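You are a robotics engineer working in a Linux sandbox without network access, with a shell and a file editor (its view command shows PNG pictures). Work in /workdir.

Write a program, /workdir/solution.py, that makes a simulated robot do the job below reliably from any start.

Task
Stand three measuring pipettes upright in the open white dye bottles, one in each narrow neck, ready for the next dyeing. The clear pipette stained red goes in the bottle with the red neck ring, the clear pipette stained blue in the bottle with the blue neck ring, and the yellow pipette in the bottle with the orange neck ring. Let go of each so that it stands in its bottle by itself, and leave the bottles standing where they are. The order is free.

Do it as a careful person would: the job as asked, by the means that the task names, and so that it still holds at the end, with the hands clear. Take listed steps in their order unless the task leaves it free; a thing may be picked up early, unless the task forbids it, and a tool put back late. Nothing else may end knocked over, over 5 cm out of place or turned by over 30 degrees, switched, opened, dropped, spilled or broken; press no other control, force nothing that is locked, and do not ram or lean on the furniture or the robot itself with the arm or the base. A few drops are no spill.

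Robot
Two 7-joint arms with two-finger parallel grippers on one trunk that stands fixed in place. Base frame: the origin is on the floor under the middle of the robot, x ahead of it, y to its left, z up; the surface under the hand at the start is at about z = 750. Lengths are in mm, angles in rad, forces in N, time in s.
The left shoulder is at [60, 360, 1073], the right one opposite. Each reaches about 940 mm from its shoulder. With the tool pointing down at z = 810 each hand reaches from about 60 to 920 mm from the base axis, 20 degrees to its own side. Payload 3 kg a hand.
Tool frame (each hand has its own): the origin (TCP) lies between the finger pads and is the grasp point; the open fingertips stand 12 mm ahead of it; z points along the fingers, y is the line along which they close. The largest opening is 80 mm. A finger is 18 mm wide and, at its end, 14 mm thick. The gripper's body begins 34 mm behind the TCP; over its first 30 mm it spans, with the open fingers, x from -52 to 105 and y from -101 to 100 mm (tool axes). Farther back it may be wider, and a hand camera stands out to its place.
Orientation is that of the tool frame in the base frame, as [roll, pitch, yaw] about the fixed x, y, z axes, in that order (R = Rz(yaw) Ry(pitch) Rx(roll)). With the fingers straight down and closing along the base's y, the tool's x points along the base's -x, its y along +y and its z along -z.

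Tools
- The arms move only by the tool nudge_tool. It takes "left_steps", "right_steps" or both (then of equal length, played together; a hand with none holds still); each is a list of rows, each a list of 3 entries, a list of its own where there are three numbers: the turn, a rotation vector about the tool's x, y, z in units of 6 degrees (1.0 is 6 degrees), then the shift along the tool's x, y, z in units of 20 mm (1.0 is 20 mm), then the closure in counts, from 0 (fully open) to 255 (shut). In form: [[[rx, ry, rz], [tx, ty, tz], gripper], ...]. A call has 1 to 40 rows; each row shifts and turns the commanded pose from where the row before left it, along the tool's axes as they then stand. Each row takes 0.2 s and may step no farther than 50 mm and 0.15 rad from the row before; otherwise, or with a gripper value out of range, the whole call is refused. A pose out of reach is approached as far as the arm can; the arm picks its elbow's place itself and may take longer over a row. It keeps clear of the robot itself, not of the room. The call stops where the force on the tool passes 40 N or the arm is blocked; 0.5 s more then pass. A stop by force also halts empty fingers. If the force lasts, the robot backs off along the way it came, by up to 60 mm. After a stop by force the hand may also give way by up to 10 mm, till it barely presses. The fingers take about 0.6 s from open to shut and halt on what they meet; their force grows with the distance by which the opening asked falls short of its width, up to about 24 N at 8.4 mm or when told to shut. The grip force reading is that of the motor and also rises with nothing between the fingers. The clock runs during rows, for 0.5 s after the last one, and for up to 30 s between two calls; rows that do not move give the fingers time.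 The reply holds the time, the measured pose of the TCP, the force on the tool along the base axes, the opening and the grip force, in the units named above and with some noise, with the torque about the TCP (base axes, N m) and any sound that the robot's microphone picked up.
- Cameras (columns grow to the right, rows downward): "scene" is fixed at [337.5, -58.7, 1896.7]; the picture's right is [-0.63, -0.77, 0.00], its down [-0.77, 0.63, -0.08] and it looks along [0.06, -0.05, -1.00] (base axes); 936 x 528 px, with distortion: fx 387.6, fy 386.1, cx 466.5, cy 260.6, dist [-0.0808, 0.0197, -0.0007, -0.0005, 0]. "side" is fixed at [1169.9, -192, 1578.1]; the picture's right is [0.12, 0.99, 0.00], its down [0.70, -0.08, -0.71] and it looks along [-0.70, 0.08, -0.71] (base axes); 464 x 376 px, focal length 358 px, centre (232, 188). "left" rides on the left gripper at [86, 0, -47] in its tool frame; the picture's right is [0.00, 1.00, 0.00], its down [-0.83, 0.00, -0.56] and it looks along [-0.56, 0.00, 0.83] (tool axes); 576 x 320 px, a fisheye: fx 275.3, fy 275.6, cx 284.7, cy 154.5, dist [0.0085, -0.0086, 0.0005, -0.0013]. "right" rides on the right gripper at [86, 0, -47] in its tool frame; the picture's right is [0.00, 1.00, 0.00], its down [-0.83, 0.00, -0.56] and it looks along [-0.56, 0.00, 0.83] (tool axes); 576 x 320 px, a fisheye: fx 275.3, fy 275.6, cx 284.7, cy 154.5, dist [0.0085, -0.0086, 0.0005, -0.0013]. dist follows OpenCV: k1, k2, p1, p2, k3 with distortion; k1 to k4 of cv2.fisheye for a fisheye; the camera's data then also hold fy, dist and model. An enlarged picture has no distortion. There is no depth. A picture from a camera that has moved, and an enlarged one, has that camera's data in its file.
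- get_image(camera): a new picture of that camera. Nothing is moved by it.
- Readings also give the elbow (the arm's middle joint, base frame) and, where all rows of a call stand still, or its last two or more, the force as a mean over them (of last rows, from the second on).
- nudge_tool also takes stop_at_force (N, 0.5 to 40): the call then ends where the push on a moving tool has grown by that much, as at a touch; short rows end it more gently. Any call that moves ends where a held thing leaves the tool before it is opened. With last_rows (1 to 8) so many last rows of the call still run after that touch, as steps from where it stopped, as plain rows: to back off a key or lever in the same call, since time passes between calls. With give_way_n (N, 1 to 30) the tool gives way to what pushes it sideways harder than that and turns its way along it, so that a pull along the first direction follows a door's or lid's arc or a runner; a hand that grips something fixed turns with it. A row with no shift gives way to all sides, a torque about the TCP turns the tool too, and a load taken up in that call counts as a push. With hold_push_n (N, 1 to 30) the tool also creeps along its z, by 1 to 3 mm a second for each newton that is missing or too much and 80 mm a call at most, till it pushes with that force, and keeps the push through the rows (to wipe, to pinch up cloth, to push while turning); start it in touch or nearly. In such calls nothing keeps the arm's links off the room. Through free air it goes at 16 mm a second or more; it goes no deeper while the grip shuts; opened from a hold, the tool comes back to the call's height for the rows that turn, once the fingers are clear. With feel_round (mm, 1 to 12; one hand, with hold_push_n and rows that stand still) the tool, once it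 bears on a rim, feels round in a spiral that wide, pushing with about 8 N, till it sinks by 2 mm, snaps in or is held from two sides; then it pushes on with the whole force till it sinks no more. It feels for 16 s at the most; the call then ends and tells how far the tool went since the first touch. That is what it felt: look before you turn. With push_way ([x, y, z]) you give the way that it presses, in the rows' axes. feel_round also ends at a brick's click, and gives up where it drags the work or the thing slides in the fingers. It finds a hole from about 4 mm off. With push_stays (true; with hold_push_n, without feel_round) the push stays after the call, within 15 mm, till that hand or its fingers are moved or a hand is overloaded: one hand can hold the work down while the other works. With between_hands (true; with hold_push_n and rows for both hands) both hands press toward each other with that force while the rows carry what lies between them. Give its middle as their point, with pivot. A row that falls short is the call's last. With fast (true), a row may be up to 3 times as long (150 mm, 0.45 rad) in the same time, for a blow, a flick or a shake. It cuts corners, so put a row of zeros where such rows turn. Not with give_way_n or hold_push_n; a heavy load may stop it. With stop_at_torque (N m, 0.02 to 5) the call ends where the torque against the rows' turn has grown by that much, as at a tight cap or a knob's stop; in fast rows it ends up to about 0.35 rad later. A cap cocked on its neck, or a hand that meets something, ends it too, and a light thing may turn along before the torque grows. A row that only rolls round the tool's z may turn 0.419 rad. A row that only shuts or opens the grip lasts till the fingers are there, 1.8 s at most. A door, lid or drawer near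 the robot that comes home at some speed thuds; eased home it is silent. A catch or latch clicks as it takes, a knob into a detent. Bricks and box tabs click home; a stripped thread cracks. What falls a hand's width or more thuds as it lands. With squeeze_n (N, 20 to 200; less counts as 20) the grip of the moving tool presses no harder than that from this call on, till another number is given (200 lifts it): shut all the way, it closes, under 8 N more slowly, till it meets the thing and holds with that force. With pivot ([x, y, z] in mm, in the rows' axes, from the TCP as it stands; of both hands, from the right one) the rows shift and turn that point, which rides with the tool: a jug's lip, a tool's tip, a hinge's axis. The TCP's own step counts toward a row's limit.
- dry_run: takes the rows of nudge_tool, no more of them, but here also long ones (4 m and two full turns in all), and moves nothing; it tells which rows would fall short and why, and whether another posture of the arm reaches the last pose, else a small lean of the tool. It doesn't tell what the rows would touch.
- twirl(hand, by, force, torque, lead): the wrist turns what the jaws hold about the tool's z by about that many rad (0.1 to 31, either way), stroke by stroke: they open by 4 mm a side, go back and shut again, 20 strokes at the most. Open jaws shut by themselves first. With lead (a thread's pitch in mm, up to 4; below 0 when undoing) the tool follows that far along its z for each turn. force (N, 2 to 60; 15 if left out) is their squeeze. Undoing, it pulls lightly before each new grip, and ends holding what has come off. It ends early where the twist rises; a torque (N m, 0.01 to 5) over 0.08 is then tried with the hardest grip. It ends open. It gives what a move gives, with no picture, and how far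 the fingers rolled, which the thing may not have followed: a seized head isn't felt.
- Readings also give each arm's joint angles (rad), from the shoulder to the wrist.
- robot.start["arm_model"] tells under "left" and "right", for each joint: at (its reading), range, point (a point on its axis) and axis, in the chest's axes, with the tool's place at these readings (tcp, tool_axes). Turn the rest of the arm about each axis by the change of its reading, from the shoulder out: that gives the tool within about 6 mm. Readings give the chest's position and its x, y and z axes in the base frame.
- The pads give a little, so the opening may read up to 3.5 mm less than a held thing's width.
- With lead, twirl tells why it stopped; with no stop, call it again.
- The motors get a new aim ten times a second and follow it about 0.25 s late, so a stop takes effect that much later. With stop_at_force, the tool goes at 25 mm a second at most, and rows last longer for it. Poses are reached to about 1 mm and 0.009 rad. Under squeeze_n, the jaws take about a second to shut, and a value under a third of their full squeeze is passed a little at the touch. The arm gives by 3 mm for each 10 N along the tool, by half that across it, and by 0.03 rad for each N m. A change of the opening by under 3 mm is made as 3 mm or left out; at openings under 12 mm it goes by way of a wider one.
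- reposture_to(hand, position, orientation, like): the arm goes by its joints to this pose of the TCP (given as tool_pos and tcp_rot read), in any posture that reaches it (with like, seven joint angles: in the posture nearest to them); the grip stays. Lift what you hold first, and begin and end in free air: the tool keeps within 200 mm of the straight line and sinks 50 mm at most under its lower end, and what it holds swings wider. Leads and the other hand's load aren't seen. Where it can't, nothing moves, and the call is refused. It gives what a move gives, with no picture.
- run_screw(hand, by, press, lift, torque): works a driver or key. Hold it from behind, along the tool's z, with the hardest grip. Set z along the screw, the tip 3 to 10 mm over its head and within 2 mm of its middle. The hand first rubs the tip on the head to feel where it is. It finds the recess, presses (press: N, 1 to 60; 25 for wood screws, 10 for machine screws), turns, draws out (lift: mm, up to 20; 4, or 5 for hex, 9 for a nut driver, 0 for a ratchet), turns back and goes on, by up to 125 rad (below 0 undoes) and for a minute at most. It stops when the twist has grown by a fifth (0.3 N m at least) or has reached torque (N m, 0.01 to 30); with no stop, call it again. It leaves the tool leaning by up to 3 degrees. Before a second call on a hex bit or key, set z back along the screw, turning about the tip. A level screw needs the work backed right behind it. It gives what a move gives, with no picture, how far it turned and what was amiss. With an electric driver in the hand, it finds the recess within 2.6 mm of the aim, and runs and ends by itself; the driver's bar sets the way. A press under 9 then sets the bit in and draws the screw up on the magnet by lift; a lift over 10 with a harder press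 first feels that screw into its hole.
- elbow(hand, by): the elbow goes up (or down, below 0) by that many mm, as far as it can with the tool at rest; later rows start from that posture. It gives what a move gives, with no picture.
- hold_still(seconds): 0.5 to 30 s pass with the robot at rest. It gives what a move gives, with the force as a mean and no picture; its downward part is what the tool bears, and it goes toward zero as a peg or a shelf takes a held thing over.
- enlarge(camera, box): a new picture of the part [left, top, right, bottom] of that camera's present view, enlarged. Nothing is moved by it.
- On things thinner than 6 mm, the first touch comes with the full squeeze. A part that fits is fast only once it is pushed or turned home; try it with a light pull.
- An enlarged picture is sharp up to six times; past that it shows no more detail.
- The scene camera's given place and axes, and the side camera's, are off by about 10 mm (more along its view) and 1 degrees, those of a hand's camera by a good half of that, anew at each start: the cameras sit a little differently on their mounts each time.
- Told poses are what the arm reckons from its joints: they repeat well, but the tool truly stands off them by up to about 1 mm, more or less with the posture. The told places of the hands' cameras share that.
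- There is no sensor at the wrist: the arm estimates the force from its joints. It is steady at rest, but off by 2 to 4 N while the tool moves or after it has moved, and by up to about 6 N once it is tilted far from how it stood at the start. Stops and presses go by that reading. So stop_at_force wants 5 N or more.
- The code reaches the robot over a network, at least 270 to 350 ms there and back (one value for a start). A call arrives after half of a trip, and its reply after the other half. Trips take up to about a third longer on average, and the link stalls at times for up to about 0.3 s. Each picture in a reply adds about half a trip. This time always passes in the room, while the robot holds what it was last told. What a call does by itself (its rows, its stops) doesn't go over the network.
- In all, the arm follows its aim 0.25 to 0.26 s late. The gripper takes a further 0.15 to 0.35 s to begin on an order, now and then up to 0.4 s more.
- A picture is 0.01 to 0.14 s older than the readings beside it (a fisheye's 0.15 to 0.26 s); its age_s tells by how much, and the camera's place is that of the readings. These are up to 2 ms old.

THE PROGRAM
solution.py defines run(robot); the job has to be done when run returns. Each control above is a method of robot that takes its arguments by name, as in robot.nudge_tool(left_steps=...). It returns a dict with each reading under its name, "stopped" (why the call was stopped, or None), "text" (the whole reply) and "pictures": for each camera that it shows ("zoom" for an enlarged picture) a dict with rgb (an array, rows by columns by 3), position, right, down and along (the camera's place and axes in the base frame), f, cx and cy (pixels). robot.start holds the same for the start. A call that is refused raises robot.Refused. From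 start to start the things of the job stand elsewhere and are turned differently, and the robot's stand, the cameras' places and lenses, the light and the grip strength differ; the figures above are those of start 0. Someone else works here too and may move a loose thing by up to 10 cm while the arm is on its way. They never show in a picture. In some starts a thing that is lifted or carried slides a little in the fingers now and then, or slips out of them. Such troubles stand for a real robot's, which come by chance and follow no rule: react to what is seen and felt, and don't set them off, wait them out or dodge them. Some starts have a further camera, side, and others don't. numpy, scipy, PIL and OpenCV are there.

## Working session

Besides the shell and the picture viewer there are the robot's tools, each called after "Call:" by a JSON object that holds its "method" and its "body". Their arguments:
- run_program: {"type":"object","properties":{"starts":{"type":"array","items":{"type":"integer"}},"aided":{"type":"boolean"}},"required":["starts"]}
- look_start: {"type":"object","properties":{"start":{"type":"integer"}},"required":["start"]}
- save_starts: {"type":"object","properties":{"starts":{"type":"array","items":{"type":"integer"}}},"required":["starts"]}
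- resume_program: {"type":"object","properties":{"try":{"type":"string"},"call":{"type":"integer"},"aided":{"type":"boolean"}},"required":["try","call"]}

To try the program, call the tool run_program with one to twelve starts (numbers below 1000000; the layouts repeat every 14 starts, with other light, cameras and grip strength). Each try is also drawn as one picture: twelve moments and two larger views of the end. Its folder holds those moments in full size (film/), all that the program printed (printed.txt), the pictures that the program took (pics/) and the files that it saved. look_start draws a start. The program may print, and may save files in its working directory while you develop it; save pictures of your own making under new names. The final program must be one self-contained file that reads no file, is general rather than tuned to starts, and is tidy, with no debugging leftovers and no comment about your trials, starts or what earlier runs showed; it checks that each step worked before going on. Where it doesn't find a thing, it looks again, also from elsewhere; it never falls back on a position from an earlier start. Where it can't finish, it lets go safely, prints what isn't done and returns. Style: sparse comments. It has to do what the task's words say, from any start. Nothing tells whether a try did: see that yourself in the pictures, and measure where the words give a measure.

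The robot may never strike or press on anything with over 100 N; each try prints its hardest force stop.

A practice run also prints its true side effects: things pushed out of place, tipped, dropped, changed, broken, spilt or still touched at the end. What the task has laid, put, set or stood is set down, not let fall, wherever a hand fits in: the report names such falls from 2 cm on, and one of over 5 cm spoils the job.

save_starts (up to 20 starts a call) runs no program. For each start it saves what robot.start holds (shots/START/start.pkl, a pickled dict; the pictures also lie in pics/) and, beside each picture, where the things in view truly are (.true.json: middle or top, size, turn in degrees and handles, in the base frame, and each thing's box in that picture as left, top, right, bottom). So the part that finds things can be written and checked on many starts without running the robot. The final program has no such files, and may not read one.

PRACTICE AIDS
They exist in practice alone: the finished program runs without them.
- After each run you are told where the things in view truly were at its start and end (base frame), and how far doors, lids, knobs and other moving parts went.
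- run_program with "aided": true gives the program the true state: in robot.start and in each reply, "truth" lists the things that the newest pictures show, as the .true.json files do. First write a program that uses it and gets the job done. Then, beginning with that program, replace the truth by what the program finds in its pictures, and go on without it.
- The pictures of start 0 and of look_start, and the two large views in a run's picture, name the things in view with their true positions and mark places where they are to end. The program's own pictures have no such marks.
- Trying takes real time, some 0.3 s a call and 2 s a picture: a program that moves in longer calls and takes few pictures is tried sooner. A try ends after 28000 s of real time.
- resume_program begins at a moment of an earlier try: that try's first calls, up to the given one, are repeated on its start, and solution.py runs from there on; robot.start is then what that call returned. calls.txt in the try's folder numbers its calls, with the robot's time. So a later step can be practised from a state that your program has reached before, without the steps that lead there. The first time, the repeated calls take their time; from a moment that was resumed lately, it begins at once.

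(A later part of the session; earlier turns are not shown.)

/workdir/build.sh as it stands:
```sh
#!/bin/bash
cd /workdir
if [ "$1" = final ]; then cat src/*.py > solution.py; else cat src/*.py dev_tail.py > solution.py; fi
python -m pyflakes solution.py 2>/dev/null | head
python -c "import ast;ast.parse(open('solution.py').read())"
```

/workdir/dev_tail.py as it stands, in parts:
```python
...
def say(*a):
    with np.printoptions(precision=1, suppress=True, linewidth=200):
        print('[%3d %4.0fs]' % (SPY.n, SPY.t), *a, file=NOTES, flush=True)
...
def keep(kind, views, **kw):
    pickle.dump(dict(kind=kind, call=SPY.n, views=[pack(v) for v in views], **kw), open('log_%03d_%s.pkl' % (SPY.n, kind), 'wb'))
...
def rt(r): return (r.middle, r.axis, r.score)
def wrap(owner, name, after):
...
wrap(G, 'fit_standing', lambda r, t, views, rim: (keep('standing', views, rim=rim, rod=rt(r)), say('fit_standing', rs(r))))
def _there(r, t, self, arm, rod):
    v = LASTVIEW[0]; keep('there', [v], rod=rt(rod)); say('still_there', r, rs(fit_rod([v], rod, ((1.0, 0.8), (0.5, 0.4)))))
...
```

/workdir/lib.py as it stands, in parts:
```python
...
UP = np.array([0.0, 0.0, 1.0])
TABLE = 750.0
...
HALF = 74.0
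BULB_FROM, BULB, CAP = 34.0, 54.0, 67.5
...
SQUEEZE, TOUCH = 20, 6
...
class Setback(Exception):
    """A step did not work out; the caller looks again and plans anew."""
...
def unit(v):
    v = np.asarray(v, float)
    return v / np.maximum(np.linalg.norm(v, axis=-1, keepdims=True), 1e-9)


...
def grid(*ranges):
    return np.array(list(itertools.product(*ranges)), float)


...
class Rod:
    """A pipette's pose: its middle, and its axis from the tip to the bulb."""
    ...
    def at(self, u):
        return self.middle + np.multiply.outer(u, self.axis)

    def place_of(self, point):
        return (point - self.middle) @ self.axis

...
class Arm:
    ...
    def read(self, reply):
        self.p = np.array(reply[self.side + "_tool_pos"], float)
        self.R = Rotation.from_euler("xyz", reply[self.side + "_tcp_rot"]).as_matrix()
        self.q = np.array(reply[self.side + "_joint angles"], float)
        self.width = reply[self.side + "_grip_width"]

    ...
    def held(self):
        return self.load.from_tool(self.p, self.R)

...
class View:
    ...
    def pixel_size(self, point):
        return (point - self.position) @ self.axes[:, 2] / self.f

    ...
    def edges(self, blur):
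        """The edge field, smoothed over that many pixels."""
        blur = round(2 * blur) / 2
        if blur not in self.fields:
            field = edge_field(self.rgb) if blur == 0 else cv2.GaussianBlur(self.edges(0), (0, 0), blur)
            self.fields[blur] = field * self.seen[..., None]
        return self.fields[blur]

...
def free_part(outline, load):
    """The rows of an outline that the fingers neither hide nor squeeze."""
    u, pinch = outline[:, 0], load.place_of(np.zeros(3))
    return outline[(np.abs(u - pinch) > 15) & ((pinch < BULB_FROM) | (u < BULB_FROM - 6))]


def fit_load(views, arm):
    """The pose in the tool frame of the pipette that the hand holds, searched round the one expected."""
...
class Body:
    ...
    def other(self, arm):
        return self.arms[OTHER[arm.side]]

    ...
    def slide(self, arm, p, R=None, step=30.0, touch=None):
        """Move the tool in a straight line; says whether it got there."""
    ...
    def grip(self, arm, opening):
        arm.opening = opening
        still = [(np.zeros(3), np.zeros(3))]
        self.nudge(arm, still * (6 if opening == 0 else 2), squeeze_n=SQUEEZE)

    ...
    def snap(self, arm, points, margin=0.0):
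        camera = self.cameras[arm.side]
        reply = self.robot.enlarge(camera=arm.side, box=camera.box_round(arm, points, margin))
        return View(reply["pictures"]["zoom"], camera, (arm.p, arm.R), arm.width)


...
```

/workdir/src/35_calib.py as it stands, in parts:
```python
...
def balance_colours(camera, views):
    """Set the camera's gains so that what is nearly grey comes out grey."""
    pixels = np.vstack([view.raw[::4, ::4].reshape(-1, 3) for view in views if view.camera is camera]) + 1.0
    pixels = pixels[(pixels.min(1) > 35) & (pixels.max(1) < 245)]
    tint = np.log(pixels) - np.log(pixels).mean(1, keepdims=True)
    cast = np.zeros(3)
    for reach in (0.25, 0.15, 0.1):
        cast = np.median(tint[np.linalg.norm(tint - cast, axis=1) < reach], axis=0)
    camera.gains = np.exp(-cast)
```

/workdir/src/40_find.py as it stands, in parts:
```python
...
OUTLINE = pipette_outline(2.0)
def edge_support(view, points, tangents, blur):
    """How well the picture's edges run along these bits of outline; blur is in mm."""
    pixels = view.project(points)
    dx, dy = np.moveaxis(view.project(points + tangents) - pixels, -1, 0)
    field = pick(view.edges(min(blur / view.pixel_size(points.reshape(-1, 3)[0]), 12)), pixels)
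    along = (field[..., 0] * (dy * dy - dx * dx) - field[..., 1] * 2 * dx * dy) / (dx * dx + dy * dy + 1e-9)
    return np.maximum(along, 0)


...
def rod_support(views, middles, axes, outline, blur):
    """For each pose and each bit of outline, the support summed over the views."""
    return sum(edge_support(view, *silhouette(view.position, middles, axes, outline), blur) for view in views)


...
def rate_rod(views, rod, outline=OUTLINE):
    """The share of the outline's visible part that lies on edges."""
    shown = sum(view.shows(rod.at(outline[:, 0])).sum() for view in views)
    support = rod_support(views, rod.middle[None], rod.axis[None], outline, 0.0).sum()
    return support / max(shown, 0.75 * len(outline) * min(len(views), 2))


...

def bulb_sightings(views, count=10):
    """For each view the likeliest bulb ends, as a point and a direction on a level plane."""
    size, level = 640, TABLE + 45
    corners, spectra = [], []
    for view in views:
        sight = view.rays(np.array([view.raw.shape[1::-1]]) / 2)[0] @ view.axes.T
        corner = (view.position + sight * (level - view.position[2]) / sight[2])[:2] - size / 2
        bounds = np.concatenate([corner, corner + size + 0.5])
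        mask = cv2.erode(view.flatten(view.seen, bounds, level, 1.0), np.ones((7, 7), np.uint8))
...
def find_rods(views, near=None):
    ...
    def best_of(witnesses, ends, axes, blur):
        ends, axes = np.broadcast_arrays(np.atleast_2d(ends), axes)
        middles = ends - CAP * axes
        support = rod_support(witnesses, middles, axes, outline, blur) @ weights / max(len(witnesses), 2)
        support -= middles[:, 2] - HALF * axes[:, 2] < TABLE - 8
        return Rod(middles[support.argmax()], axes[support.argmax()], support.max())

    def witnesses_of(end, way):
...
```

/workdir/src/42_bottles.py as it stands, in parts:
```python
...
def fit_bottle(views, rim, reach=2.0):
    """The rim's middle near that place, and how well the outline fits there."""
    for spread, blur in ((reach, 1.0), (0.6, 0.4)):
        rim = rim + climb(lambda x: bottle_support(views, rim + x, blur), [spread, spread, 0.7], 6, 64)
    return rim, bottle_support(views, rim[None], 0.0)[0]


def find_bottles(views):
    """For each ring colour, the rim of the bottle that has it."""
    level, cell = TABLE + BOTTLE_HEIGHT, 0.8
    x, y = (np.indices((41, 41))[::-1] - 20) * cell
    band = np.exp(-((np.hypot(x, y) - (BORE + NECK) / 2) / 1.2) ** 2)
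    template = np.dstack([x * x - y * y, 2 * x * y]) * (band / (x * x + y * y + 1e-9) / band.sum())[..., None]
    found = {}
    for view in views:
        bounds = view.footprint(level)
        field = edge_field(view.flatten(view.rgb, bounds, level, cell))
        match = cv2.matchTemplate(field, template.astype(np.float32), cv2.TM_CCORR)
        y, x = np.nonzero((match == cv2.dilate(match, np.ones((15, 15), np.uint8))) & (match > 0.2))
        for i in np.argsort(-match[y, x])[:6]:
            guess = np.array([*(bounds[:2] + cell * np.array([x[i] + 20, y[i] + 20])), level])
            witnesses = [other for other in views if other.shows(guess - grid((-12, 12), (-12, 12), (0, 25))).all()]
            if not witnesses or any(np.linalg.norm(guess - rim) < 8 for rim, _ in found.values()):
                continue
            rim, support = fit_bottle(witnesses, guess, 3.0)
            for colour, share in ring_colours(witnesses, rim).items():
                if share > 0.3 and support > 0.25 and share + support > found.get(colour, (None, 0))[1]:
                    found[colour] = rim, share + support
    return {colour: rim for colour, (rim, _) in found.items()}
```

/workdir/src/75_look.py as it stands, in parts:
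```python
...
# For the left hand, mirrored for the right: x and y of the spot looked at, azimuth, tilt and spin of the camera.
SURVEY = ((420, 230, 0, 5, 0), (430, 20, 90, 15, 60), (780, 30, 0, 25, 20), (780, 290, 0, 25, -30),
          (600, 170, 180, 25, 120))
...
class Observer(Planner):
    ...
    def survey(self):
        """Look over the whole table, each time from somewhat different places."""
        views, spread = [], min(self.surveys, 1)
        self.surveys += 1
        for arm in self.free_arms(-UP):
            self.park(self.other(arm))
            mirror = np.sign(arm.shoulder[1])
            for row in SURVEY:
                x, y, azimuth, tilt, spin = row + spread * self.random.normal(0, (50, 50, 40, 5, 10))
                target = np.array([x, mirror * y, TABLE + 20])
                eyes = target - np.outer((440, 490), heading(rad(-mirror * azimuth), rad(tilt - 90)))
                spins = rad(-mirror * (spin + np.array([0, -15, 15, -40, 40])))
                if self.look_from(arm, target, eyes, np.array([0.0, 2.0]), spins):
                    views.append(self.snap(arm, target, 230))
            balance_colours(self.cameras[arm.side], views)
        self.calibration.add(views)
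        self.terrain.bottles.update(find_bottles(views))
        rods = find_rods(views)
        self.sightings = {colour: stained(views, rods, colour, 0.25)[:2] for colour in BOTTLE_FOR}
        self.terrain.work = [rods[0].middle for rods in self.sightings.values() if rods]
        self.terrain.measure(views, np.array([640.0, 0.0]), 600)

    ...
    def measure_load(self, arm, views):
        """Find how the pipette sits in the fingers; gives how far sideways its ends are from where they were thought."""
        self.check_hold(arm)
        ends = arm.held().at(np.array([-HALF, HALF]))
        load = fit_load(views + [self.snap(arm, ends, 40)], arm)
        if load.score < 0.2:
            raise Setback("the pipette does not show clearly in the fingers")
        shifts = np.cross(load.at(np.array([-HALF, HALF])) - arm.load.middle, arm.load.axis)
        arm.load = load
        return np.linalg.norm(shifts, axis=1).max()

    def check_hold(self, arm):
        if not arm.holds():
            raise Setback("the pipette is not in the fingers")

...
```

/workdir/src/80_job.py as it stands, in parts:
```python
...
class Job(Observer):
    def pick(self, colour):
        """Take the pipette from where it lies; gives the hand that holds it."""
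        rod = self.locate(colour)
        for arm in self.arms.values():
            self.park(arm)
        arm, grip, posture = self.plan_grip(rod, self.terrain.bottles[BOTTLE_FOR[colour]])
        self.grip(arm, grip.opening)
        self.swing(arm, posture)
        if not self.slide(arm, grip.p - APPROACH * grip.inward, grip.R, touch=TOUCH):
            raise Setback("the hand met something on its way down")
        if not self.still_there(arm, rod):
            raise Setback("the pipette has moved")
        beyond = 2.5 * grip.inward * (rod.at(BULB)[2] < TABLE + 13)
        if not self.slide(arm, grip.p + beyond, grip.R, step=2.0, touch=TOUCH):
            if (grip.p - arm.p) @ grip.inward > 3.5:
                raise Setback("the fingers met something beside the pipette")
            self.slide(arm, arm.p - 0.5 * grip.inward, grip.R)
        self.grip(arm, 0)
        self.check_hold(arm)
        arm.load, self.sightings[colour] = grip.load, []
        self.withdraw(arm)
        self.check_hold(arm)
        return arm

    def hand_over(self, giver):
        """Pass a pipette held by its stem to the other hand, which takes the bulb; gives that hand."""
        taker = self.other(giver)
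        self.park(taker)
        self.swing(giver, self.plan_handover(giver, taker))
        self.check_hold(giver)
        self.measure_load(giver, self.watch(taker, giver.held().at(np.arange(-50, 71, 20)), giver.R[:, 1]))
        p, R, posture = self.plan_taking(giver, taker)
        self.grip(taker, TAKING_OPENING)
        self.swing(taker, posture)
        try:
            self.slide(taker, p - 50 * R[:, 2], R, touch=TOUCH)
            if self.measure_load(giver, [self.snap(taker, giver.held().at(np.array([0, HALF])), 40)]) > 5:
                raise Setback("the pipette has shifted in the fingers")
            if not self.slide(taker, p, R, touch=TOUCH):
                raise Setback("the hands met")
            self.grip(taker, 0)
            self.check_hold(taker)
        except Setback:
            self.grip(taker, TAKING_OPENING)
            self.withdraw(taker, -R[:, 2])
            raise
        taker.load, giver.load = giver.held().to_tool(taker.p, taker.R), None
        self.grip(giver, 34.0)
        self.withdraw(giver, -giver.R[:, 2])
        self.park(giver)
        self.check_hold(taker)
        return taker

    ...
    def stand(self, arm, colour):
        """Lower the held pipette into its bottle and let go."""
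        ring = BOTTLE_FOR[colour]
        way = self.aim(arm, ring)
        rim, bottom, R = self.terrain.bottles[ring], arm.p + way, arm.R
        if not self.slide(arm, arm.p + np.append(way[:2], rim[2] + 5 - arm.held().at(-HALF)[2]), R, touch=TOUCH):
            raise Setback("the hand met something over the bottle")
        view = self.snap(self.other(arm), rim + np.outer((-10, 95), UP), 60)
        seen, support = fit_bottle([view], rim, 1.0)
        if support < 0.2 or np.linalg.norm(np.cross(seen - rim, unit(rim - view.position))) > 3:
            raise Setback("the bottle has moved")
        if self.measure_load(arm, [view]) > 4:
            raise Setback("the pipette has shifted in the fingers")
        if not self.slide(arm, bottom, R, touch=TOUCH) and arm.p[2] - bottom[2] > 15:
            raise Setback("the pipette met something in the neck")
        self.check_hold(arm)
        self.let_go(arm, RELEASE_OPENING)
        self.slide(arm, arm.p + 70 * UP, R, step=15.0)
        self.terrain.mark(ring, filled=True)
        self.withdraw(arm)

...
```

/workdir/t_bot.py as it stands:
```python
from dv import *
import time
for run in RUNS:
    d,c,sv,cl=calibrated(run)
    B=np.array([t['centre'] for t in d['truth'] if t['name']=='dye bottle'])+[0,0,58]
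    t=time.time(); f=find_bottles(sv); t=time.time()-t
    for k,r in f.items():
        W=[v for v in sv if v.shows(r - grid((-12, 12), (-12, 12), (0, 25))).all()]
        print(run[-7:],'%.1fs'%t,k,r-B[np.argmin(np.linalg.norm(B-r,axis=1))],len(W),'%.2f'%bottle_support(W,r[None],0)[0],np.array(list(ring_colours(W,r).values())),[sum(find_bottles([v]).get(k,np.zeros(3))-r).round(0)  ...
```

```bash
cd /workdir && ls; ls runs; cat t_det.py; echo ------; cat lg.py; echo ------; cat t_load.py; echo -----; cat dv.py; echo ----; cut -c1-230 runs/011_start5/notes.txt
```

```text
build.sh
dev_collect.py
dev_tail.py
dv.py
explib.py
kin.py
lg.py
lib.py
mont.py
ortho.py
pics
runs
shots
solution.py
src
start0
summ.py
t_bot.py
t_cal.py
t_cal2.py
t_col.py
t_det.py
t_det2.py
t_det3.py
t_det4.py
t_fit.py
t_lay.py
t_lay2.py
t_lay3.py
t_load.py
t_plan.py
t_plan2.py
t_plan3.py
t_prof.py
t_prof2.py
t_rel.py
t_rel2.py
t_stand.py
t_terr.py
v
002_start0
003_start0
004_start0
005_start0
005_start14
006_start0
006_start14
007_start0
007_start14
008_start10
009_start12
009_start2
009_start5
009_start6
009_start9
010_start5
011_start5
from dv import *
import time
for run in RUNS:
    d,c,sv,cl=calibrated(run)
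    t=time.time(); rods=find_rods(sv); t=time.time()-t
    out=[]
    for r in rods:
        ds=[r.distance(true_rod(d,n)) for n in NAMES]; k=np.argmin(ds); st=stains(sv,r)
        if max(st.values())>0.03 or ds[k]<40: out.append('%.2f:%s %s'%(r.score,NAMES[k][0]+'%.0f'%ds[k] if ds[k]<40 else '(%d,%d,%d)'%tuple(r.middle),np.array(list(st.values()))))
    print(run[-7:],'%.1fs'%t,' | '.join(out))
------
from dv import *
import types
def views_of(d):
    out=[]
    for v in d['views']:
        cam=types.SimpleNamespace(error=v['error'],gains=v['gains'])
        A=v['told_axes']
        shot=dict(rgb=cv2.imdecode(v['jpg'],1)[...,::-1].copy(),f=v['f'],cx=v['centre'][0],cy=v['centre'][1],position=v['told'],right=A[:,0],down=A[:,1],along=A[:,2])
        w=View(shot,cam,v['tool'],v['opening']); w.truth=v['truth']; out.append(w)
    return out
def getlog(f):
    d=pickle.load(open(f,'rb')); return d,views_of(d)
def truth_near(views,point):
    T=[t for v in views for t in (v.truth or []) if t['name'].endswith('pipette')]
    if not T: return None
    return min(T,key=lambda t:np.linalg.norm(t['centre']-point))
def draw(v,rods,outline=OUTLINE,cols=((0,255,0),(255,0,255),(0,255,255))):
    im=np.clip(v.rgb,0,255).astype(np.uint8).copy()
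    for r,c in zip(rods,cols):
        for p in v.project(silhouette(v.position,r.middle[None],r.axis[None],outline[::2])[0][0]):
            if np.abs(p).max()<3000: cv2.circle(im,tuple(np.rint(p*16).astype(int)),12,c,-1,cv2.LINE_AA,4)
    return im
if __name__=='__main__':
    ims=[]
    for f in sys.argv[1:]:
        d,V=getlog(f)
        if d['kind']=='load':
            r=Rod(*d['load']).from_tool(d['p'],d['R']); pr=Rod(*d['prior']).from_tool(d['p'],d['R']); rods=[r]
        elif d['kind']=='rods': rods=[Rod(*x) for x in d['rods'][:3]]; r=rods[0]
        else: r=Rod(*d['rod']); rods=[r]
        t=truth_near(V,r.middle)
        print(f,'fit',r.middle,r.axis,'%.2f'%r.score,'truth',t and (t['centre'],t['yaw'],t['tilt']))
        ims+=[draw(v,rods) for v in V]
    sheet(ims,3 if len(ims)%4 else 4,'v/a.png',min(1,(12/len(ims))**.5*.7))
------
from lg import *
def replay(f,sel=None):
    d,V=getlog(f); arm=types.SimpleNamespace(p=d['p'],R=d['R'],load=Rod(*d['prior']))
    W=V if sel is None else [V[i] for i in sel]
    r=fit_load(W,arm).from_tool(d['p'],d['R']); t=truth_near(V,r.middle)
    if t is None: return 'no truth %.2f'%r.score
    e=r.middle-t['centre']; a=heading(rad(t['yaw']),rad(t['tilt']))
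    if a@r.axis<0: a=a*[-1,-1,1] if abs((a*[-1,-1,1])@r.axis)>abs(a@r.axis) else -a
    return '%.2f ax %.1f lat %.1f ang %.1f'%(r.score,e@r.axis,np.linalg.norm(np.cross(e,r.axis)),np.degrees(np.arccos(min(1,abs(a@r.axis)))))
if __name__=='__main__':
    for f in sorted(sum([glob.glob(a+'/log_*_load.pkl') for a in sys.argv[1:]],[])):
        n=len(getlog(f)[1]); print(f[5:],replay(f),*(['|',replay(f,[0,2]),'|',replay(f,[1,2])] if n==3 else []))
-----
import pickle, glob, sys, numpy as np, cv2
src=''.join(open(f).read() for f in sorted(glob.glob('/workdir/src/*.py')))
open('/workdir/lib.py','w').write(src)
from lib import *
import lib
RUNS=['runs/008_start10']+['runs/009_start%d'%s for s in (5,2,6,12,9)]
def load(run):
    d=pickle.load(open('/workdir/'+run+'/data.pkl','rb'))
    arms={s:Arm(d['start'],s) for s in SIDES}
    cams={s:Camera(d['start']['pictures'][s],arms[s]) for s in SIDES}
    mk=lambda t:View(t[1],cams[t[0]],t[2],t[3])
    return d,cams,[mk(t) for t in d['survey']],{k:[mk(t) for t in v] for k,v in d['close'].items()}
def sheet(ims,cols,out,scale=1):
    h=max(i.shape[0] for i in ims); w=max(i.shape[1] for i in ims)
    rows=(len(ims)+cols-1)//cols
    S=np.zeros((rows*h,cols*w,3),np.uint8)
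    for k,i in enumerate(ims):
        i=np.clip(i,0,255).astype(np.uint8)
        if i.ndim==2: i=np.dstack([i]*3)
        S[k//cols*h:k//cols*h+i.shape[0],k%cols*w:k%cols*w+i.shape[1]]=i
    if scale!=1: S=cv2.resize(S,None,fx=scale,fy=scale,interpolation=cv2.INTER_AREA if scale<1 else cv2.INTER_LINEAR)
    cv2.imwrite(out,S[...,::-1])
def true_rod(d,name):
    t=[t for t in d['truth'] if t['name']==name][-1]
    return Rod(t['centre'],heading(rad(t['yaw']),rad(t['tilt'])))
NAMES=['yellow pipette','red-stained pipette','blue-stained pipette','green pipette']
def calibrated(run):
    import os
    d,c,sv,cl=load(run); f='/workdir/'+run+'/cal.pkl'
    if not os.path.exists(f):
        calibrate(sv); pickle.dump({s:c[s].error for s in SIDES},open(f,'wb'))
    e=pickle.load(open(f,'rb'))
    for s in SIDES: c[s].error=e[s]; balance_colours(c[s],sv)
    for v in sv+sum(cl.values(),[]): v.settle()
    return d,c,sv,cl
np.set_printoptions(precision=2,suppress=True,linewidth=200)
def crop(v,centre,half=110,z=None,rods=(),cols=((0,255,0),(255,0,255),(255,255,0),(0,255,255)),scale=2):
    im=np.clip(v.rgb,0,255).astype(np.uint8).copy(); im=cv2.resize(im,None,fx=scale,fy=scale,interpolation=cv2.INTER_CUBIC)
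    for r,c in zip(rods,list(cols)*9):
        P=v.project(silhouette(v.position,r.middle[None],r.axis[None],OUTLINE)[0][0])
        for p in P: cv2.circle(im,tuple(np.rint(((p+.5)*scale-.5)*16).astype(int)),8,c,-1,cv2.LINE_AA,4)
    c=v.project(np.asarray(centre,float))*scale; h=int(half/v.pixel_size(centre)*scale)
    return cv2.resize(cv2.getRectSubPix(im,(2*h,2*h),(float(c[0]),float(c[1]))),(440,440),interpolation=cv2.INTER_AREA)
----
[ 22   34s] bottles {'blue': [339.1, -100.5, 866.0], 'red': [389.1, 49.5, 866.4], 'orange': [368.8, 169.5, 866.6]}
[ 22   34s] find_rods 6s 10 0.72 [585. 267. 755.] [0.0, 0.0, 0.0] | 0.61 [706. -50. 800.] [0.95, 0.0, 0.0] | 0.52 [315.  47. 755.] [0.0, 0.0, 1.0] | 0.48 [ 830. -232.  784.] [0.0, 0.76, 0.0] | 0.39 [608. 435. 762.] [0.21, 0.0, 0.0
[ 22   34s] survey done
[ 30   71s] bottles {'red': [389.7, 50.1, 866.0], 'blue': [339.3, -98.9, 867.2]}
[ 30   71s] find_rods 3s 4 0.63 [315.  48. 756.] [0.0, 0.0, 1.0] | 0.26 [ 490. -105.  774.] [0.0, 0.0, 0.0] | 0.23 [245.  52. 750.] [0.0, 0.0, 0.0]
[ 31   83s] plan_grip 5s left u=56 a=90 flip=-1 roll=0 open=43 cost 2.01 [312.9  -7.7 763.4] 0.63 m=[314.8  48.2 756.1] a=[-0.034, -0.999, 0.022]
[ 32   92s]   grip left 43.0 43.9
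[ 34  101s]   slide left True [313.6  -7.6 787.7] err [ 0.4 -0.4  0.3] F [-1.9, -0.9, 0.1]
[ 35  101s] still_there True 0.58 m=[315.9  47.2 753.5] a=[-0.063, -0.995, 0.079]
[ 36  105s]   slide left True [313.6  -8.  762.2] err [ 0.7 -0.3  1.3] F [-0.9, 0.8, 3.1]
[ 37  106s]   stopped nudge_tool stopped in row 1 (left hand): the force on the tool passed its limit at 40 N (the readings are from after the stop); the commanded pose is now the mea
[ 37  106s]   grip left 0 32.0
[ 37  106s] pick SETBACK the pipette is not in the fingers
[ 38  108s]   grip left 30.0 28.8
[ 39  110s]   slide left True [313.   -7.9 902.6] err [-0.6  0.1  0.5] F [0.1, -0.6, -1.4]
[ 39  110s] recover done
[ 40  112s]   grip left 80.0 79.9
[ 48  124s] bottles {'orange': [368.6, 173.6, 862.9], 'red': [388.9, 50.8, 866.8], 'blue': [339.6, -99.8, 866.9]}
[ 48  124s] find_rods 3s 4 0.68 [315.  48. 755.] [0.0, 0.0, 1.0] | 0.27 [ 413. -197.  753.] [0.0, 0.0, 0.0] | 0.22 [402. 273. 774.] [0.0, 0.0, 0.0]
[ 49  136s] plan_grip 5s left u=56 a=90 flip=-1 roll=0 open=38 cost 1.53 [312.9  -7.6 762.7] 0.68 m=[314.8  48.2 754.7] a=[-0.036, -0.999, 0.034]
[ 50  144s]   grip left 38.5 40.0
[ 54  157s]   slide left True [313.2  -7.7 786.2] err [ 0.1 -0.9 -0.5] F [0.1, 0.3, -0.1]
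[ 55  157s] still_there True 0.79 m=[315.8  49.  754.1] a=[-0.037, -0.999, 0.029]
[ 56  161s]   stopped nudge_tool stopped in row 14 (left hand): the force on the tool changed by as much as was asked; the commanded pose now lies on the row's line, as far along as t
[ 56  161s]   slide left False [313.5  -7.1 762.5] err [0.7 0.6 2.3] F [0.7, -1.1, 0.1]
[ 57  162s]   slide left True [313.5  -7.3 762.5] err [-0.  -0.2 -0.5] F [0.9, -1.1, -0.2]
[ 58  166s]   grip left 0 6.5
[ 59  168s]   slide left True [312.1  -7.3 903. ] err [-1.4 -0.   0.4] F [-0.3, 1.3, -0.1]
[ 59  168s] pick done yellow
[ 62  175s] hover left cost 1.68 fall 0.0 z [-0.94, -0.34, -0.0]
[ 68  184s] fit_load 0.5s left 0.71 m=[-57.1  -3.    3.8] a=[1.0, -0.005, 0.009] shift 4.1 w 6.5 base [371.8 171.3 957.9] each [0.75, 0.63, 0.35]
[ 68  184s] bottles {'orange': [370.6, 170.5, 866.0]}
[ 68  184s] way [  -1.3   -1.  -127.9]
[ 68  184s] aim done orange
[ 69  187s]   slide left True [ 373.   174.2 1001.7] err [ 0.  -0.2 -0.4] F [1.1, -4.0, 1.1]
[ 71  187s] fit_load 0.3s left 0.58 m=[-54.6  -3.4   4.5] a=[0.997, 0.028, -0.066] shift 7.4 w 6.5 base [369.9 169.5 947.1] each [0.62, 0.34]
[ 71  187s] stand SETBACK the pipette has shifted in the fingers
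[ 72  189s]   slide left True [ 372.8  174.6 1021.6] err [-0.2  0.4 -0.1] F [-0.1, -1.3, -0.3]
[ 72  189s] recover done
[ 73  190s]   slide left True [ 371.2  172.4 1017.6] err [ 0.5 -0.1  0.7] F [-0.6, -1.7, 0.5]
[ 73  190s] hover left cost 1.09 fall 0.0 z [-0.93, -0.37, -0.07]
[ 80  201s] fit_load 0.5s left 0.65 m=[-56.6  -3.2   5. ] a=[1.0, -0.012, 0.004] shift 6.5 w 6.5 base [370.6 170.8 960.9] each [0.79, 0.54, 0.24]
[ 80  201s] bottles {'orange': [370.1, 169.3, 866.4], 'red': [392.2, 47.4, 864.5]}
[ 81  205s]   slide left True [ 371.6  175.5 1018.9] err [-0.1 -0.1 -0. ] F [-1.5, -1.3, 0.0]
[ 81  205s] hover left cost 1.15 fall 0.0 z [-0.77, -0.63, 0.0]
[ 87  213s] fit_load 0.5s left 0.80 m=[-57.9  -3.3   4.7] a=[1.0, 0.002, 0.008] shift 1.8 w 6.5 base [369.8 169.  961. ] each [0.78, 0.79, 0.38]
[ 87  213s] bottles {'orange': [369.7, 169.8, 866.3]}
[ 87  213s] way [  -0.3    1.1 -130.7]
[ 87  213s] aim done orange
[ 88  216s]   slide left True [ 370.9  176.4 1002.9] err [ 0.  -0.1 -0.3] F [0.7, -1.5, 1.7]
[ 90  216s] fit_load 0.3s left 0.68 m=[-55.3  -3.5   5.1] a=[1.0, 0.01, -0.003] shift 3.0 w 6.5 base [369.3 169.6 947.7] each [0.75, 0.37]
[ 91  223s]   slide left True [370.9 176.1 887.7] err [ 0.  -0.4 -0.5] F [0.8, -3.0, 1.6]
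[ 92  225s]   grip left 48.0 47.9
[ 93  227s]   slide left True [370.9 176.4 957.3] err [-0.3 -0.1 -0.4] F [0.6, -2.7, -1.4]
[ 93  227s] stand done yellow
[103  248s] bottles {}
[103  248s] find_rods 4s 4 0.64 [706. -50. 802.] [0.97, 0.0, 0.0] | 0.50 [ 821. -235.  799.] [0.0, 0.6, 0.0] | 0.33 [695. -45. 805.] [-0.72, 0.0, 0.0]
[104  261s] plan_grip 5s left u=56 a=60 flip=-1 roll=0 open=34 cost 0.00 [660.1 -27.2 823.6] 0.64 m=[706.3 -50.1 801.6] a=[-0.824, 0.409, 0.392]
[105  268s]   grip left 34.0 32.8
[107  277s]   slide left True [669.  -31.2 845.6] err [ 0.4  0.2 -0.1] F [1.7, -1.0, -2.5]
[108  277s] still_there True 0.53 m=[705.  -49.8 801.6] a=[-0.822, 0.404, 0.401]
[109  281s]   slide left True [661.3 -27.3 823.4] err [ 1.2 -0.1 -0.2] F [1.3, 1.0, -1.5]
[110  284s]   grip left 0 6.5
[111  286s]   slide left True [661.1 -27.7 943.4] err [ 0.5 -0.2 -0.3] F [0.5, 0.5, -1.9]
[111  286s] pick done red
[113  290s] hover left cost 0.11 fall 0.0 z [-0.66, 0.56, -0.5]
[120  301s] fit_load 0.5s left 0.30 m=[-47.5  -1.5  29.1] a=[0.872, 0.021, -0.49] shift 3.1 w 6.5 base [390.2  47.7 961.2] each [0.3, 0.42, 0.17]
[120  301s] bottles {'red': [389.7, 50.1, 866.1]}
[121  304s]   slide left True [ 391.    48.6 1017.9] err [-0.6 -0.5  0.1] F [1.1, -4.5, -1.7]
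[121  304s] hover left cost 0.04 fall 0.0 z [-0.68, 0.54, -0.49]
[128  312s] fit_load 0.5s left 0.36 m=[-48.   -3.   28.3] a=[0.868, 0.007, -0.497] shift 3.0 w 6.5 base [389.4  48.3 962. ] each [0.42, 0.48, 0.14]
[128  312s] bottles {'red': [390.0, 49.9, 866.3], 'orange': [370.4, 172.9, 865.2]}
[128  312s] way [   0.5    1.3 -131.7]
[128  312s] aim done red
[129  315s]   slide left True [ 392.3   50.3 1000.6] err [ 0.5  0.  -0.4] F [1.9, -2.6, 0.1]
[131  315s] fit_load 0.3s left 0.29 m=[-45.9  -2.6  26.5] a=[0.854, 0.036, -0.52] shift 4.3 w 6.5 base [391.   49.5 947.5] each [0.43, 0.15]
[132  321s]   slide left True [391.3  50.6 886.5] err [-0.5  0.3  0.5] F [1.7, -1.5, -0.5]
[133  323s]   grip left 48.0 48.2
[134  325s]   slide left True [391.5  50.5 956.1] err [ 0.2 -0.1 -0.5] F [1.0, -1.0, 0.4]
[134  325s] stand done red
[144  350s] bottles {}
[144  350s] find_rods 4s 4 0.61 [ 821. -235.  801.] [0.0, 0.83, 0.0] | 0.33 [ 767. -451.  755.] [0.0, 0.0, 0.0] | 0.28 [ 820. -247.  804.] [0.0, -0.01, 0.0] | 0.28 [ 744. -279.  778.] [0.0, -0.03, 0.0] | 0.27 [ 768. -445.  763.] [
[145  363s] plan_grip 3s right u=56 a=75 flip=1 roll=-12 open=34 cost 0.09 [ 817.  -179.5  803.5] 0.61 m=[ 820.7 -235.4  800.7] a=[-0.055, 0.998, -0.001]
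[146  371s]   grip right 34.0 33.1
[148  378s]   slide right True [ 811.9 -180.3  826.4] err [-0.1 -0.6 -0.6] F [2.1, 0.9, 2.9]
[149  378s] still_there True 0.37 m=[ 821.7 -230.   794.3] a=[-0.049, 0.998, -0.045]
[150  382s]   slide right True [ 816.9 -179.1  803.8] err [-0.1  0.4  0.3] F [2.6, 0.6, 2.1]
[151  385s]   grip right 0 6.5
[152  387s]   slide right True [ 816.2 -180.6  923.2] err [-0.7 -1.6 -0.5] F [2.4, -0.7, 0.7]
[152  387s] pick done blue
[154  392s] hover right cost 0.39 fall 0.0 z [-0.97, 0.0, -0.26]
[155  394s]   grip left 80.0 79.9
[161  403s] fit_load 0.5s right 0.42 m=[55.   2.8  9.3] a=[-0.996, 0.001, -0.09] shift 21.1 w 6.5 base [ 347.8 -102.9  963.2] each [0.38, 0.63, 0.1]
[161  403s] bottles {'blue': [339.3, -99.4, 867.0], 'red': [390.9, 53.9, 864.5]}
[162  406s]   slide right True [ 343.2  -96.5 1018.9] err [-0.4  0.1  0.3] F [0.6, 0.2, -2.8]
[162  406s] hover right cost 0.57 fall 0.0 z [-1.0, 0.0, -0.09]
[171  420s] fit_load 0.5s right 0.47 m=[55.2  3.1  9.9] a=[-0.996, 0.001, -0.09] shift 0.8 w 6.5 base [ 338.8 -100.   962.7] each [0.46, 0.65, 0.13]
[171  420s] bottles {'blue': [339.1, -99.5, 867.0], 'red': [390.7, 53.8, 864.6]}
[171  420s] way [   0.3    0.5 -131.7]
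[171  420s] aim done blue
[172  423s]   slide right True [ 343.7  -96.6 1002.6] err [-0.2 -0.3  0.7] F [1.2, 0.2, -1.7]
[174  423s] fit_load 0.4s right 0.43 m=[59.2 -1.2  5.8] a=[-0.994, -0.021, -0.109] shift 9.1 w 6.5 base [343.3 -95.5 943.1] each [0.55, 0.15]
[174  423s] stand SETBACK the pipette has shifted in the fingers
[175  426s]   slide right True [ 343.6  -96.9 1022.4] err [ 0.2 -0.1 -0.2] F [0.6, -0.4, -4.8]
[175  426s] recover done
[176  427s]   slide right True [ 339.2 -101.4 1022.3] err [ 0.8  0.5 -0.2] F [0.5, -0.2, -4.5]
[176  427s] hover right cost 0.18 fall 0.0 z [-0.99, -0.02, -0.11]
[183  437s] fit_load 0.6s right 0.46 m=[52.9  3.1  9.6] a=[-0.996, -0.003, -0.09] shift 10.0 w 6.5 base [ 334.9 -103.6  968.5] each [0.43, 0.6, 0.22]
[183  437s] bottles {'blue': [338.9, -99.8, 867.2]}
[184  440s]   slide right True [ 343.7  -96.8 1017. ] err [0.  0.1 0.2] F [-1.4, -0.2, -4.0]
[184  440s] hover right cost 0.66 fall 0.0 z [-1.0, -0.0, -0.09]
[191  451s] fit_load 0.5s right 0.47 m=[54.3  3.6 10.2] a=[-0.996, -0.004, -0.094] shift 1.7 w 6.5 base [ 338.6 -100.   962. ] each [0.49, 0.53, 0.27]
[191  451s] bottles {'blue': [338.8, -100.1, 866.8]}
[191  451s] way [   0.3   -0.1 -131.2]
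[191  451s] aim done blue
[192  454s]   slide right True [ 343.3  -96.5 1000.6] err [-0.8  0.3 -0.2] F [1.5, -0.1, -2.1]
[194  454s] fit_load 0.3s right 0.43 m=[48.5  3.7  7.9] a=[-0.996, 0.004, -0.09] shift 6.3 w 6.5 base [ 339.8 -100.   951.6] each [0.43, 0.37]
[195  461s]   slide right True [344.9 -96.9 886.2] err [ 0.8 -0.1  0.4] F [-0.7, 1.4, -1.6]
[196  462s]   grip right 48.0 48.2
[197  464s]   slide right True [343.9 -96.8 956. ] err [-1.   0.1 -0.4] F [-0.1, -0.9, -5.5]
[198  465s]   slide right True [344.1 -96.8 995.8] err [ 0.2  0.  -0.2] F [1.0, 0.3, -3.6]
[198  465s] stand done blue
[203  475s] bottles {'red': [389.4, 49.8, 865.9]}
[203  475s] fit_standing 0.51 m=[392.6  50.2 827.4] a=[-0.066, -0.091, 0.994]
[206  483s]   grip right 80.0 79.9
[211  490s] bottles {'blue': [340.2, -100.6, 866.7]}
[211  490s] fit_standing 0.46 m=[ 341.  -101.2  828.5] a=[0.006, -0.126, 0.992]
[216  502s] bottles {'orange': [368.6, 169.3, 866.9]}
[216  502s] fit_standing 0.64 m=[371.2 170.3 828.5] a=[0.016, -0.078, 0.997]
[217  508s] end
```

```bash
cd /workdir && python - <<'EOF'
import re
def sub(f, a, b, n=1):
    s=open(f).read(); assert s.count(a)>=1, (f,a); assert s.count(a)==n,(f,a,s.count(a)); open(f,'w').write(s.replace(a,b))
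sub('src/40_find.py','view.edges(min(blur / view.pixel_size(points.reshape(-1, 3)[0]), 12))','view.edges(np.clip(blur / view.pixel_size(points.reshape(-1, 3)[0]), 0, 12))')
sub('src/40_find.py','''        support -= middles[:, 2] - HALF * axes[:, 2] < TABLE - 8
        return Rod(middles[support.argmax()], axes[support.argmax()], support.max())
''','''        best = (support - (middles[:, 2] - HALF * axes[:, 2] < TABLE - 8)).argmax()
        return Rod(middles[best], axes[best], support[best])
''')
sub('src/40_find.py','''def bulb_sightings(''','''def stray(view, rod, outline):
    """How far aside one picture shows the ends of this part of the pipette; infinite where it does not show."""
    side = unit(np.cross(rod.axis, rod.middle - view.position))
    low, high = outline[:, 0].min(), outline[:, 0].max()
    first, last = grid(*[np.arange(-12, 12.1, 0.75)] * 2).T
    slope, off = (last - first) / (high - low), np.maximum(np.abs(first), np.abs(last))
    middles, axes = rod.middle + np.outer(first - slope * low, side), unit(rod.axis + np.outer(slope, side))
    best = (rod_support([view], middles, axes, outline, 0.5).mean(1) * (1 - 0.02 * off)).argmax()
    return off[best] if rate_rod([view], Rod(middles[best], axes[best]), outline) > 0.2 else np.inf


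def bulb_sightings(''')
sub('src/42_bottles.py','[spread, spread, 0.7], 6, 64)','[spread, spread, 0.7 * (len(views) > 1)], 6, 64)')
sub('src/42_bottles.py','if not witnesses or any(','if len(witnesses) < 2 or any(')
sub('src/35_calib.py','''    pixels = np.vstack([view.raw[::4, ::4].reshape(-1, 3) for view in views if view.camera is camera]) + 1.0
''','''    pixels = np.vstack([view.raw[::4, ::4].reshape(-1, 3) for view in views]) + 1.0
''')
sub('src/75_look.py','''            mirror = np.sign(arm.shoulder[1])
''','''            mirror, own = np.sign(arm.shoulder[1]), []
''')
sub('src/75_look.py','''                    views.append(self.snap(arm, target, 230))
            balance_colours(self.cameras[arm.side], views)
''','''                    own.append(self.snap(arm, target, 230))
            if own:
                balance_colours(self.cameras[arm.side], own)
            views += own
''')
sub('src/75_look.py','''        """Find how the pipette sits in the fingers; gives how far sideways its ends are from where they were thought."""
        self.check_hold(arm)
        ends = arm.held().at(np.array([-HALF, HALF]))
        load = fit_load(views + [self.snap(arm, ends, 40)], arm)
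        if load.score < 0.2:
            raise Setback("the pipette does not show clearly in the fingers")
        shifts = np.cross(load.at(np.array([-HALF, HALF])) - arm.load.middle, arm.load.axis)
        arm.load = load
        return np.linalg.norm(shifts, axis=1).max()
''','''        """Find how the pipette sits in the fingers."""
        self.check_hold(arm)
        load = fit_load(views, arm)
        if load.score < 0.2:
            raise Setback("the pipette does not show clearly in the fingers")
        arm.load = load

    def check_entry(self, arm, rim):
        """See from the other hand that the bottle and the pipette over it are still in line."""
        self.check_hold(arm)
        view = self.snap(self.other(arm), rim + np.outer((-10, 95), UP), 60)
        seen, support = fit_bottle([view], rim, 1.0)
        if support < 0.2 or np.linalg.norm(np.cross(seen - rim, unit(rim - view.position))) > 3:
            raise Setback("the bottle has moved")
        outline = free_part(OUTLINE, arm.load)
        if stray(view, arm.held(), outline[arm.held().at(outline[:, 0])[:, 2] > rim[2] + 3]) > 4:
            raise Setback("the pipette has shifted in the fingers")
''')
sub('src/75_look.py','(780, 290, 0, 25, -30)','(790, 290, 30, 12, -30)')
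sub('src/80_job.py','''        beyond = 2.5 * grip.inward * (rod.at(BULB)[2] < TABLE + 13)
        if not self.slide(arm, grip.p + beyond, grip.R, step=2.0, touch=TOUCH):
            if (grip.p - arm.p) @ grip.inward > 3.5:
                raise Setback("the fingers met something beside the pipette")
            self.slide(arm, arm.p - 0.5 * grip.inward, grip.R)
        self.grip(arm, 0)
''','''        self.reach_in(arm, grip, feel=rod.at(BULB)[2] < TABLE + 13)
        self.grip(arm, 0)
''')
sub('src/80_job.py','''    def hand_over(self, giver):''','''    def reach_in(self, arm, grip, feel):
        """Bring the open fingers round the pipette; with feel they find the table by touch and stop just over it."""
        if self.slide(arm, grip.p + 6 * feel * grip.inward, grip.R, step=2.0, touch=TOUCH) and not feel:
            return
        if (grip.p - arm.p) @ grip.inward > 3.5:
            raise Setback("the fingers met something beside the pipette")
        self.slide(arm, arm.p - 1.2 * grip.inward, grip.R)

    def hand_over(self, giver):''')
sub('src/80_job.py','''            if self.measure_load(giver, [self.snap(taker, giver.held().at(np.array([0, HALF])), 40)]) > 5:
                raise''','''            view = self.snap(taker, giver.held().at(np.array([0, HALF])), 40)
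            if stray(view, giver.held(), OUTLINE[OUTLINE[:, 0] > giver.load.place_of(np.zeros(3)) + 12]) > 6:
                raise''')
sub('src/80_job.py','''        if not self.slide(arm, arm.p + np.append(way[:2], rim[2] + 5 - arm.held().at(-HALF)[2]), R, touch=TOUCH):
            raise Setback("the hand met something over the bottle")
        view = self.snap(self.other(arm), rim + np.outer((-10, 95), UP), 60)
        seen, support = fit_bottle([view], rim, 1.0)
        if support < 0.2 or np.linalg.norm(np.cross(seen - rim, unit(rim - view.position))) > 3:
            raise Setback("the bottle has moved")
        if self.measure_load(arm, [view]) > 4:
            raise Setback("the pipette has shifted in the fingers")
''','''        for tip in (rim[2] + 6, rim[2] - 40):
            if not self.slide(arm, np.append(bottom[:2], arm.p[2] + tip - arm.held().at(-HALF)[2]), R, touch=TOUCH):
                raise Setback("the pipette met something at the neck")
            self.check_entry(arm, rim)
''')
sub('src/80_job.py','the pipette met something in the neck','the pipette met something in the bottle')
sub('dev_tail.py',"def _there(","wrap(G, 'stray', lambda r, t, view, rod, outline: (keep('stray', [view], rod=rt(rod), outline=outline), say('stray %.1f score %.2f' % (r, rate_rod([view], rod, outline)))))\nwrap(G, 'fit_bottle', lambda r, t, views, rim, reach=2.0: len(views) == 1 and say('bottle check', r[0] - rim, '%.2f' % r[1]))\ndef _there(")
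EOF
./build.sh && python t_det.py && python t_bot.py 2>&1 | tail -20
```

```text
start10 6.3s 0.73:g4 [0. 0. 0.] | 0.69:r3 [0.83 0.   0.  ] | 0.64:y2 [0. 0. 1.] | 0.51:b3 [0.   0.93 0.  ] | 0.42:g22 [-0.03  0.    0.  ] | 0.27:(1137,-196,777) [0.   0.33 0.  ]
_start5 6.0s 0.71:g2 [0. 0. 0.] | 0.61:r2 [0.88 0.   0.  ] | 0.52:y1 [0. 0. 1.] | 0.50:b2 [0.   0.88 0.  ] | 0.39:(629,436,763) [0.42 0.   0.  ] | 0.36:g21 [-0.06  0.    0.  ] | 0.31:(608,448,773) [ 0.1  -0.01  0.  ] | 0.29:(501,-432,804) [0.   0.31 0.  ]
_start2 6.0s 0.70:g1 [0. 0. 0.] | 0.69:y3 [0. 0. 1.] | 0.59:r2 [0.85 0.   0.  ] | 0.52:b6 [0.  0.9 0. ] | 0.36:g20 [-0.04  0.    0.  ] | 0.32:(684,494,749) [0.77 0.   0.  ] | 0.26:(1092,-197,775) [0.  0.4 0. ]
_start6 6.3s 0.70:g2 [0. 0. 0.] | 0.68:r1 [0.94 0.   0.  ] | 0.63:y2 [0. 0. 1.] | 0.51:(891,-123,771) [0.   0.36 0.  ] | 0.26:(364,157,753) [0.   0.   0.63] | 0.25:(1095,-147,776) [0.   0.58 0.  ]
start12 5.5s 0.64:r2 [0.9 0.  0. ] | 0.61:g3 [0. 0. 0.] | 0.54:y5 [0. 0. 1.] | 0.52:b7 [0.   0.93 0.  ] | 0.34:g22 [-0.04  0.    0.  ]
_start9 5.8s 0.73:g2 [0. 0. 0.] | 0.65:r3 [0.98 0.   0.  ] | 0.57:b2 [0.   0.74 0.  ] | 0.49:y2 [0. 0. 1.] | 0.37:g20 [-0.04  0.    0.  ] | 0.27:(1041,-199,778) [0.   0.25 0.  ] | 0.26:(1023,-191,791) [0.   0.33 0.  ]
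start10 3.2s blue [-0.94  0.24 -0.67] 5 0.55 [0.   0.98 0.  ] [np.float64(-1255.0), np.float64(-1255.0), np.float64(-1255.0), np.float64(-1255.0), np.float64(-1255.0)]
start10 3.2s orange [-0.24  0.52 -1.5 ] 3 0.56 [0. 0. 1.] [np.float64(-1555.0), np.float64(-1555.0), np.float64(-1555.0)]
start10 3.2s red [-0.83  0.35 -0.6 ] 5 0.55 [1. 0. 0.] [np.float64(-1455.0), np.float64(-1455.0), np.float64(-1455.0), np.float64(-1455.0), np.float64(-1455.0)]
_start5 3.0s blue [-0.75 -0.34  0.58] 4 0.61 [0.   0.99 0.  ] [np.float64(-1105.0), np.float64(-1105.0), np.float64(-1105.0), np.float64(-1105.0)]
_start5 3.0s orange [-1.05 -0.31  0.45] 4 0.57 [0. 0. 1.] [np.float64(-1405.0), np.float64(-1405.0), np.float64(-1405.0), np.float64(-1405.0)]
_start5 3.0s red [-0.9  -0.28  0.59] 4 0.62 [1. 0. 0.] [np.float64(-1305.0), np.float64(-1305.0), np.float64(-1305.0), np.float64(-1305.0)]
_start2 3.0s blue [ 0.31 -0.09  0.16] 4 0.56 [0.   0.89 0.  ] [np.float64(-1206.0), np.float64(-1206.0), np.float64(-1206.0), np.float64(-1206.0)]
_start2 3.0s orange [ 0.03 -0.19  0.44] 4 0.48 [0.   0.   0.88] [np.float64(-1506.0), np.float64(-1506.0), np.float64(-1506.0), np.float64(-1506.0)]
_start2 3.0s red [ 0.45 -0.34  0.89] 4 0.56 [0.96 0.   0.  ] [np.float64(-1407.0), np.float64(-1407.0), np.float64(-1407.0), np.float64(-1407.0)]
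_start6 3.1s blue [ 0.11 -0.11  0.95] 4 0.58 [0.   0.99 0.  ] [np.float64(-1257.0), np.float64(-1257.0), np.float64(-1257.0), np.float64(-1257.0)]
_start6 3.1s red [0.01 0.45 0.07] 4 0.49 [0.86 0.   0.  ] [np.float64(-1457.0), np.float64(-1457.0), np.float64(-1457.0), np.float64(-1457.0)]
_start6 3.1s orange [-2.96  0.16 -0.7 ] 2 0.42 [0.  0.  0.5] [np.float64(-1552.0), np.float64(-1552.0)]
start12 2.9s blue [1.09 1.06 2.98] 5 0.56 [0.  0.8 0. ] [np.float64(-1211.0), np.float64(-1211.0), np.float64(-1211.0), np.float64(-1211.0), np.float64(-1211.0)]
start12 2.9s red [1.99 0.95 2.83] 4 0.49 [0.96 0.   0.  ] [np.float64(-1412.0), np.float64(-1412.0), np.float64(-1412.0), np.float64(-1412.0)]
start12 2.9s orange [2.08 1.47 3.03] 3 0.46 [0.   0.   0.81] [np.float64(-1513.0), np.float64(-1513.0), np.float64(-1513.0)]
_start9 3.0s blue [-0.97 -0.2   0.17] 4 0.64 [0. 1. 0.] [np.float64(-1155.0), np.float64(-1155.0), np.float64(-1155.0), np.float64(-1155.0)]
_start9 3.0s orange [-0.74 -0.06  0.01] 3 0.57 [0. 0. 1.] [np.float64(-1455.0), np.float64(-1455.0), np.float64(-1455.0)]
_start9 3.0s red [-0.47 -0.19  0.22] 4 0.61 [1. 0. 0.] [np.float64(-1356.0), np.float64(-1356.0), np.float64(-1356.0), np.float64(-1356.0)]
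```

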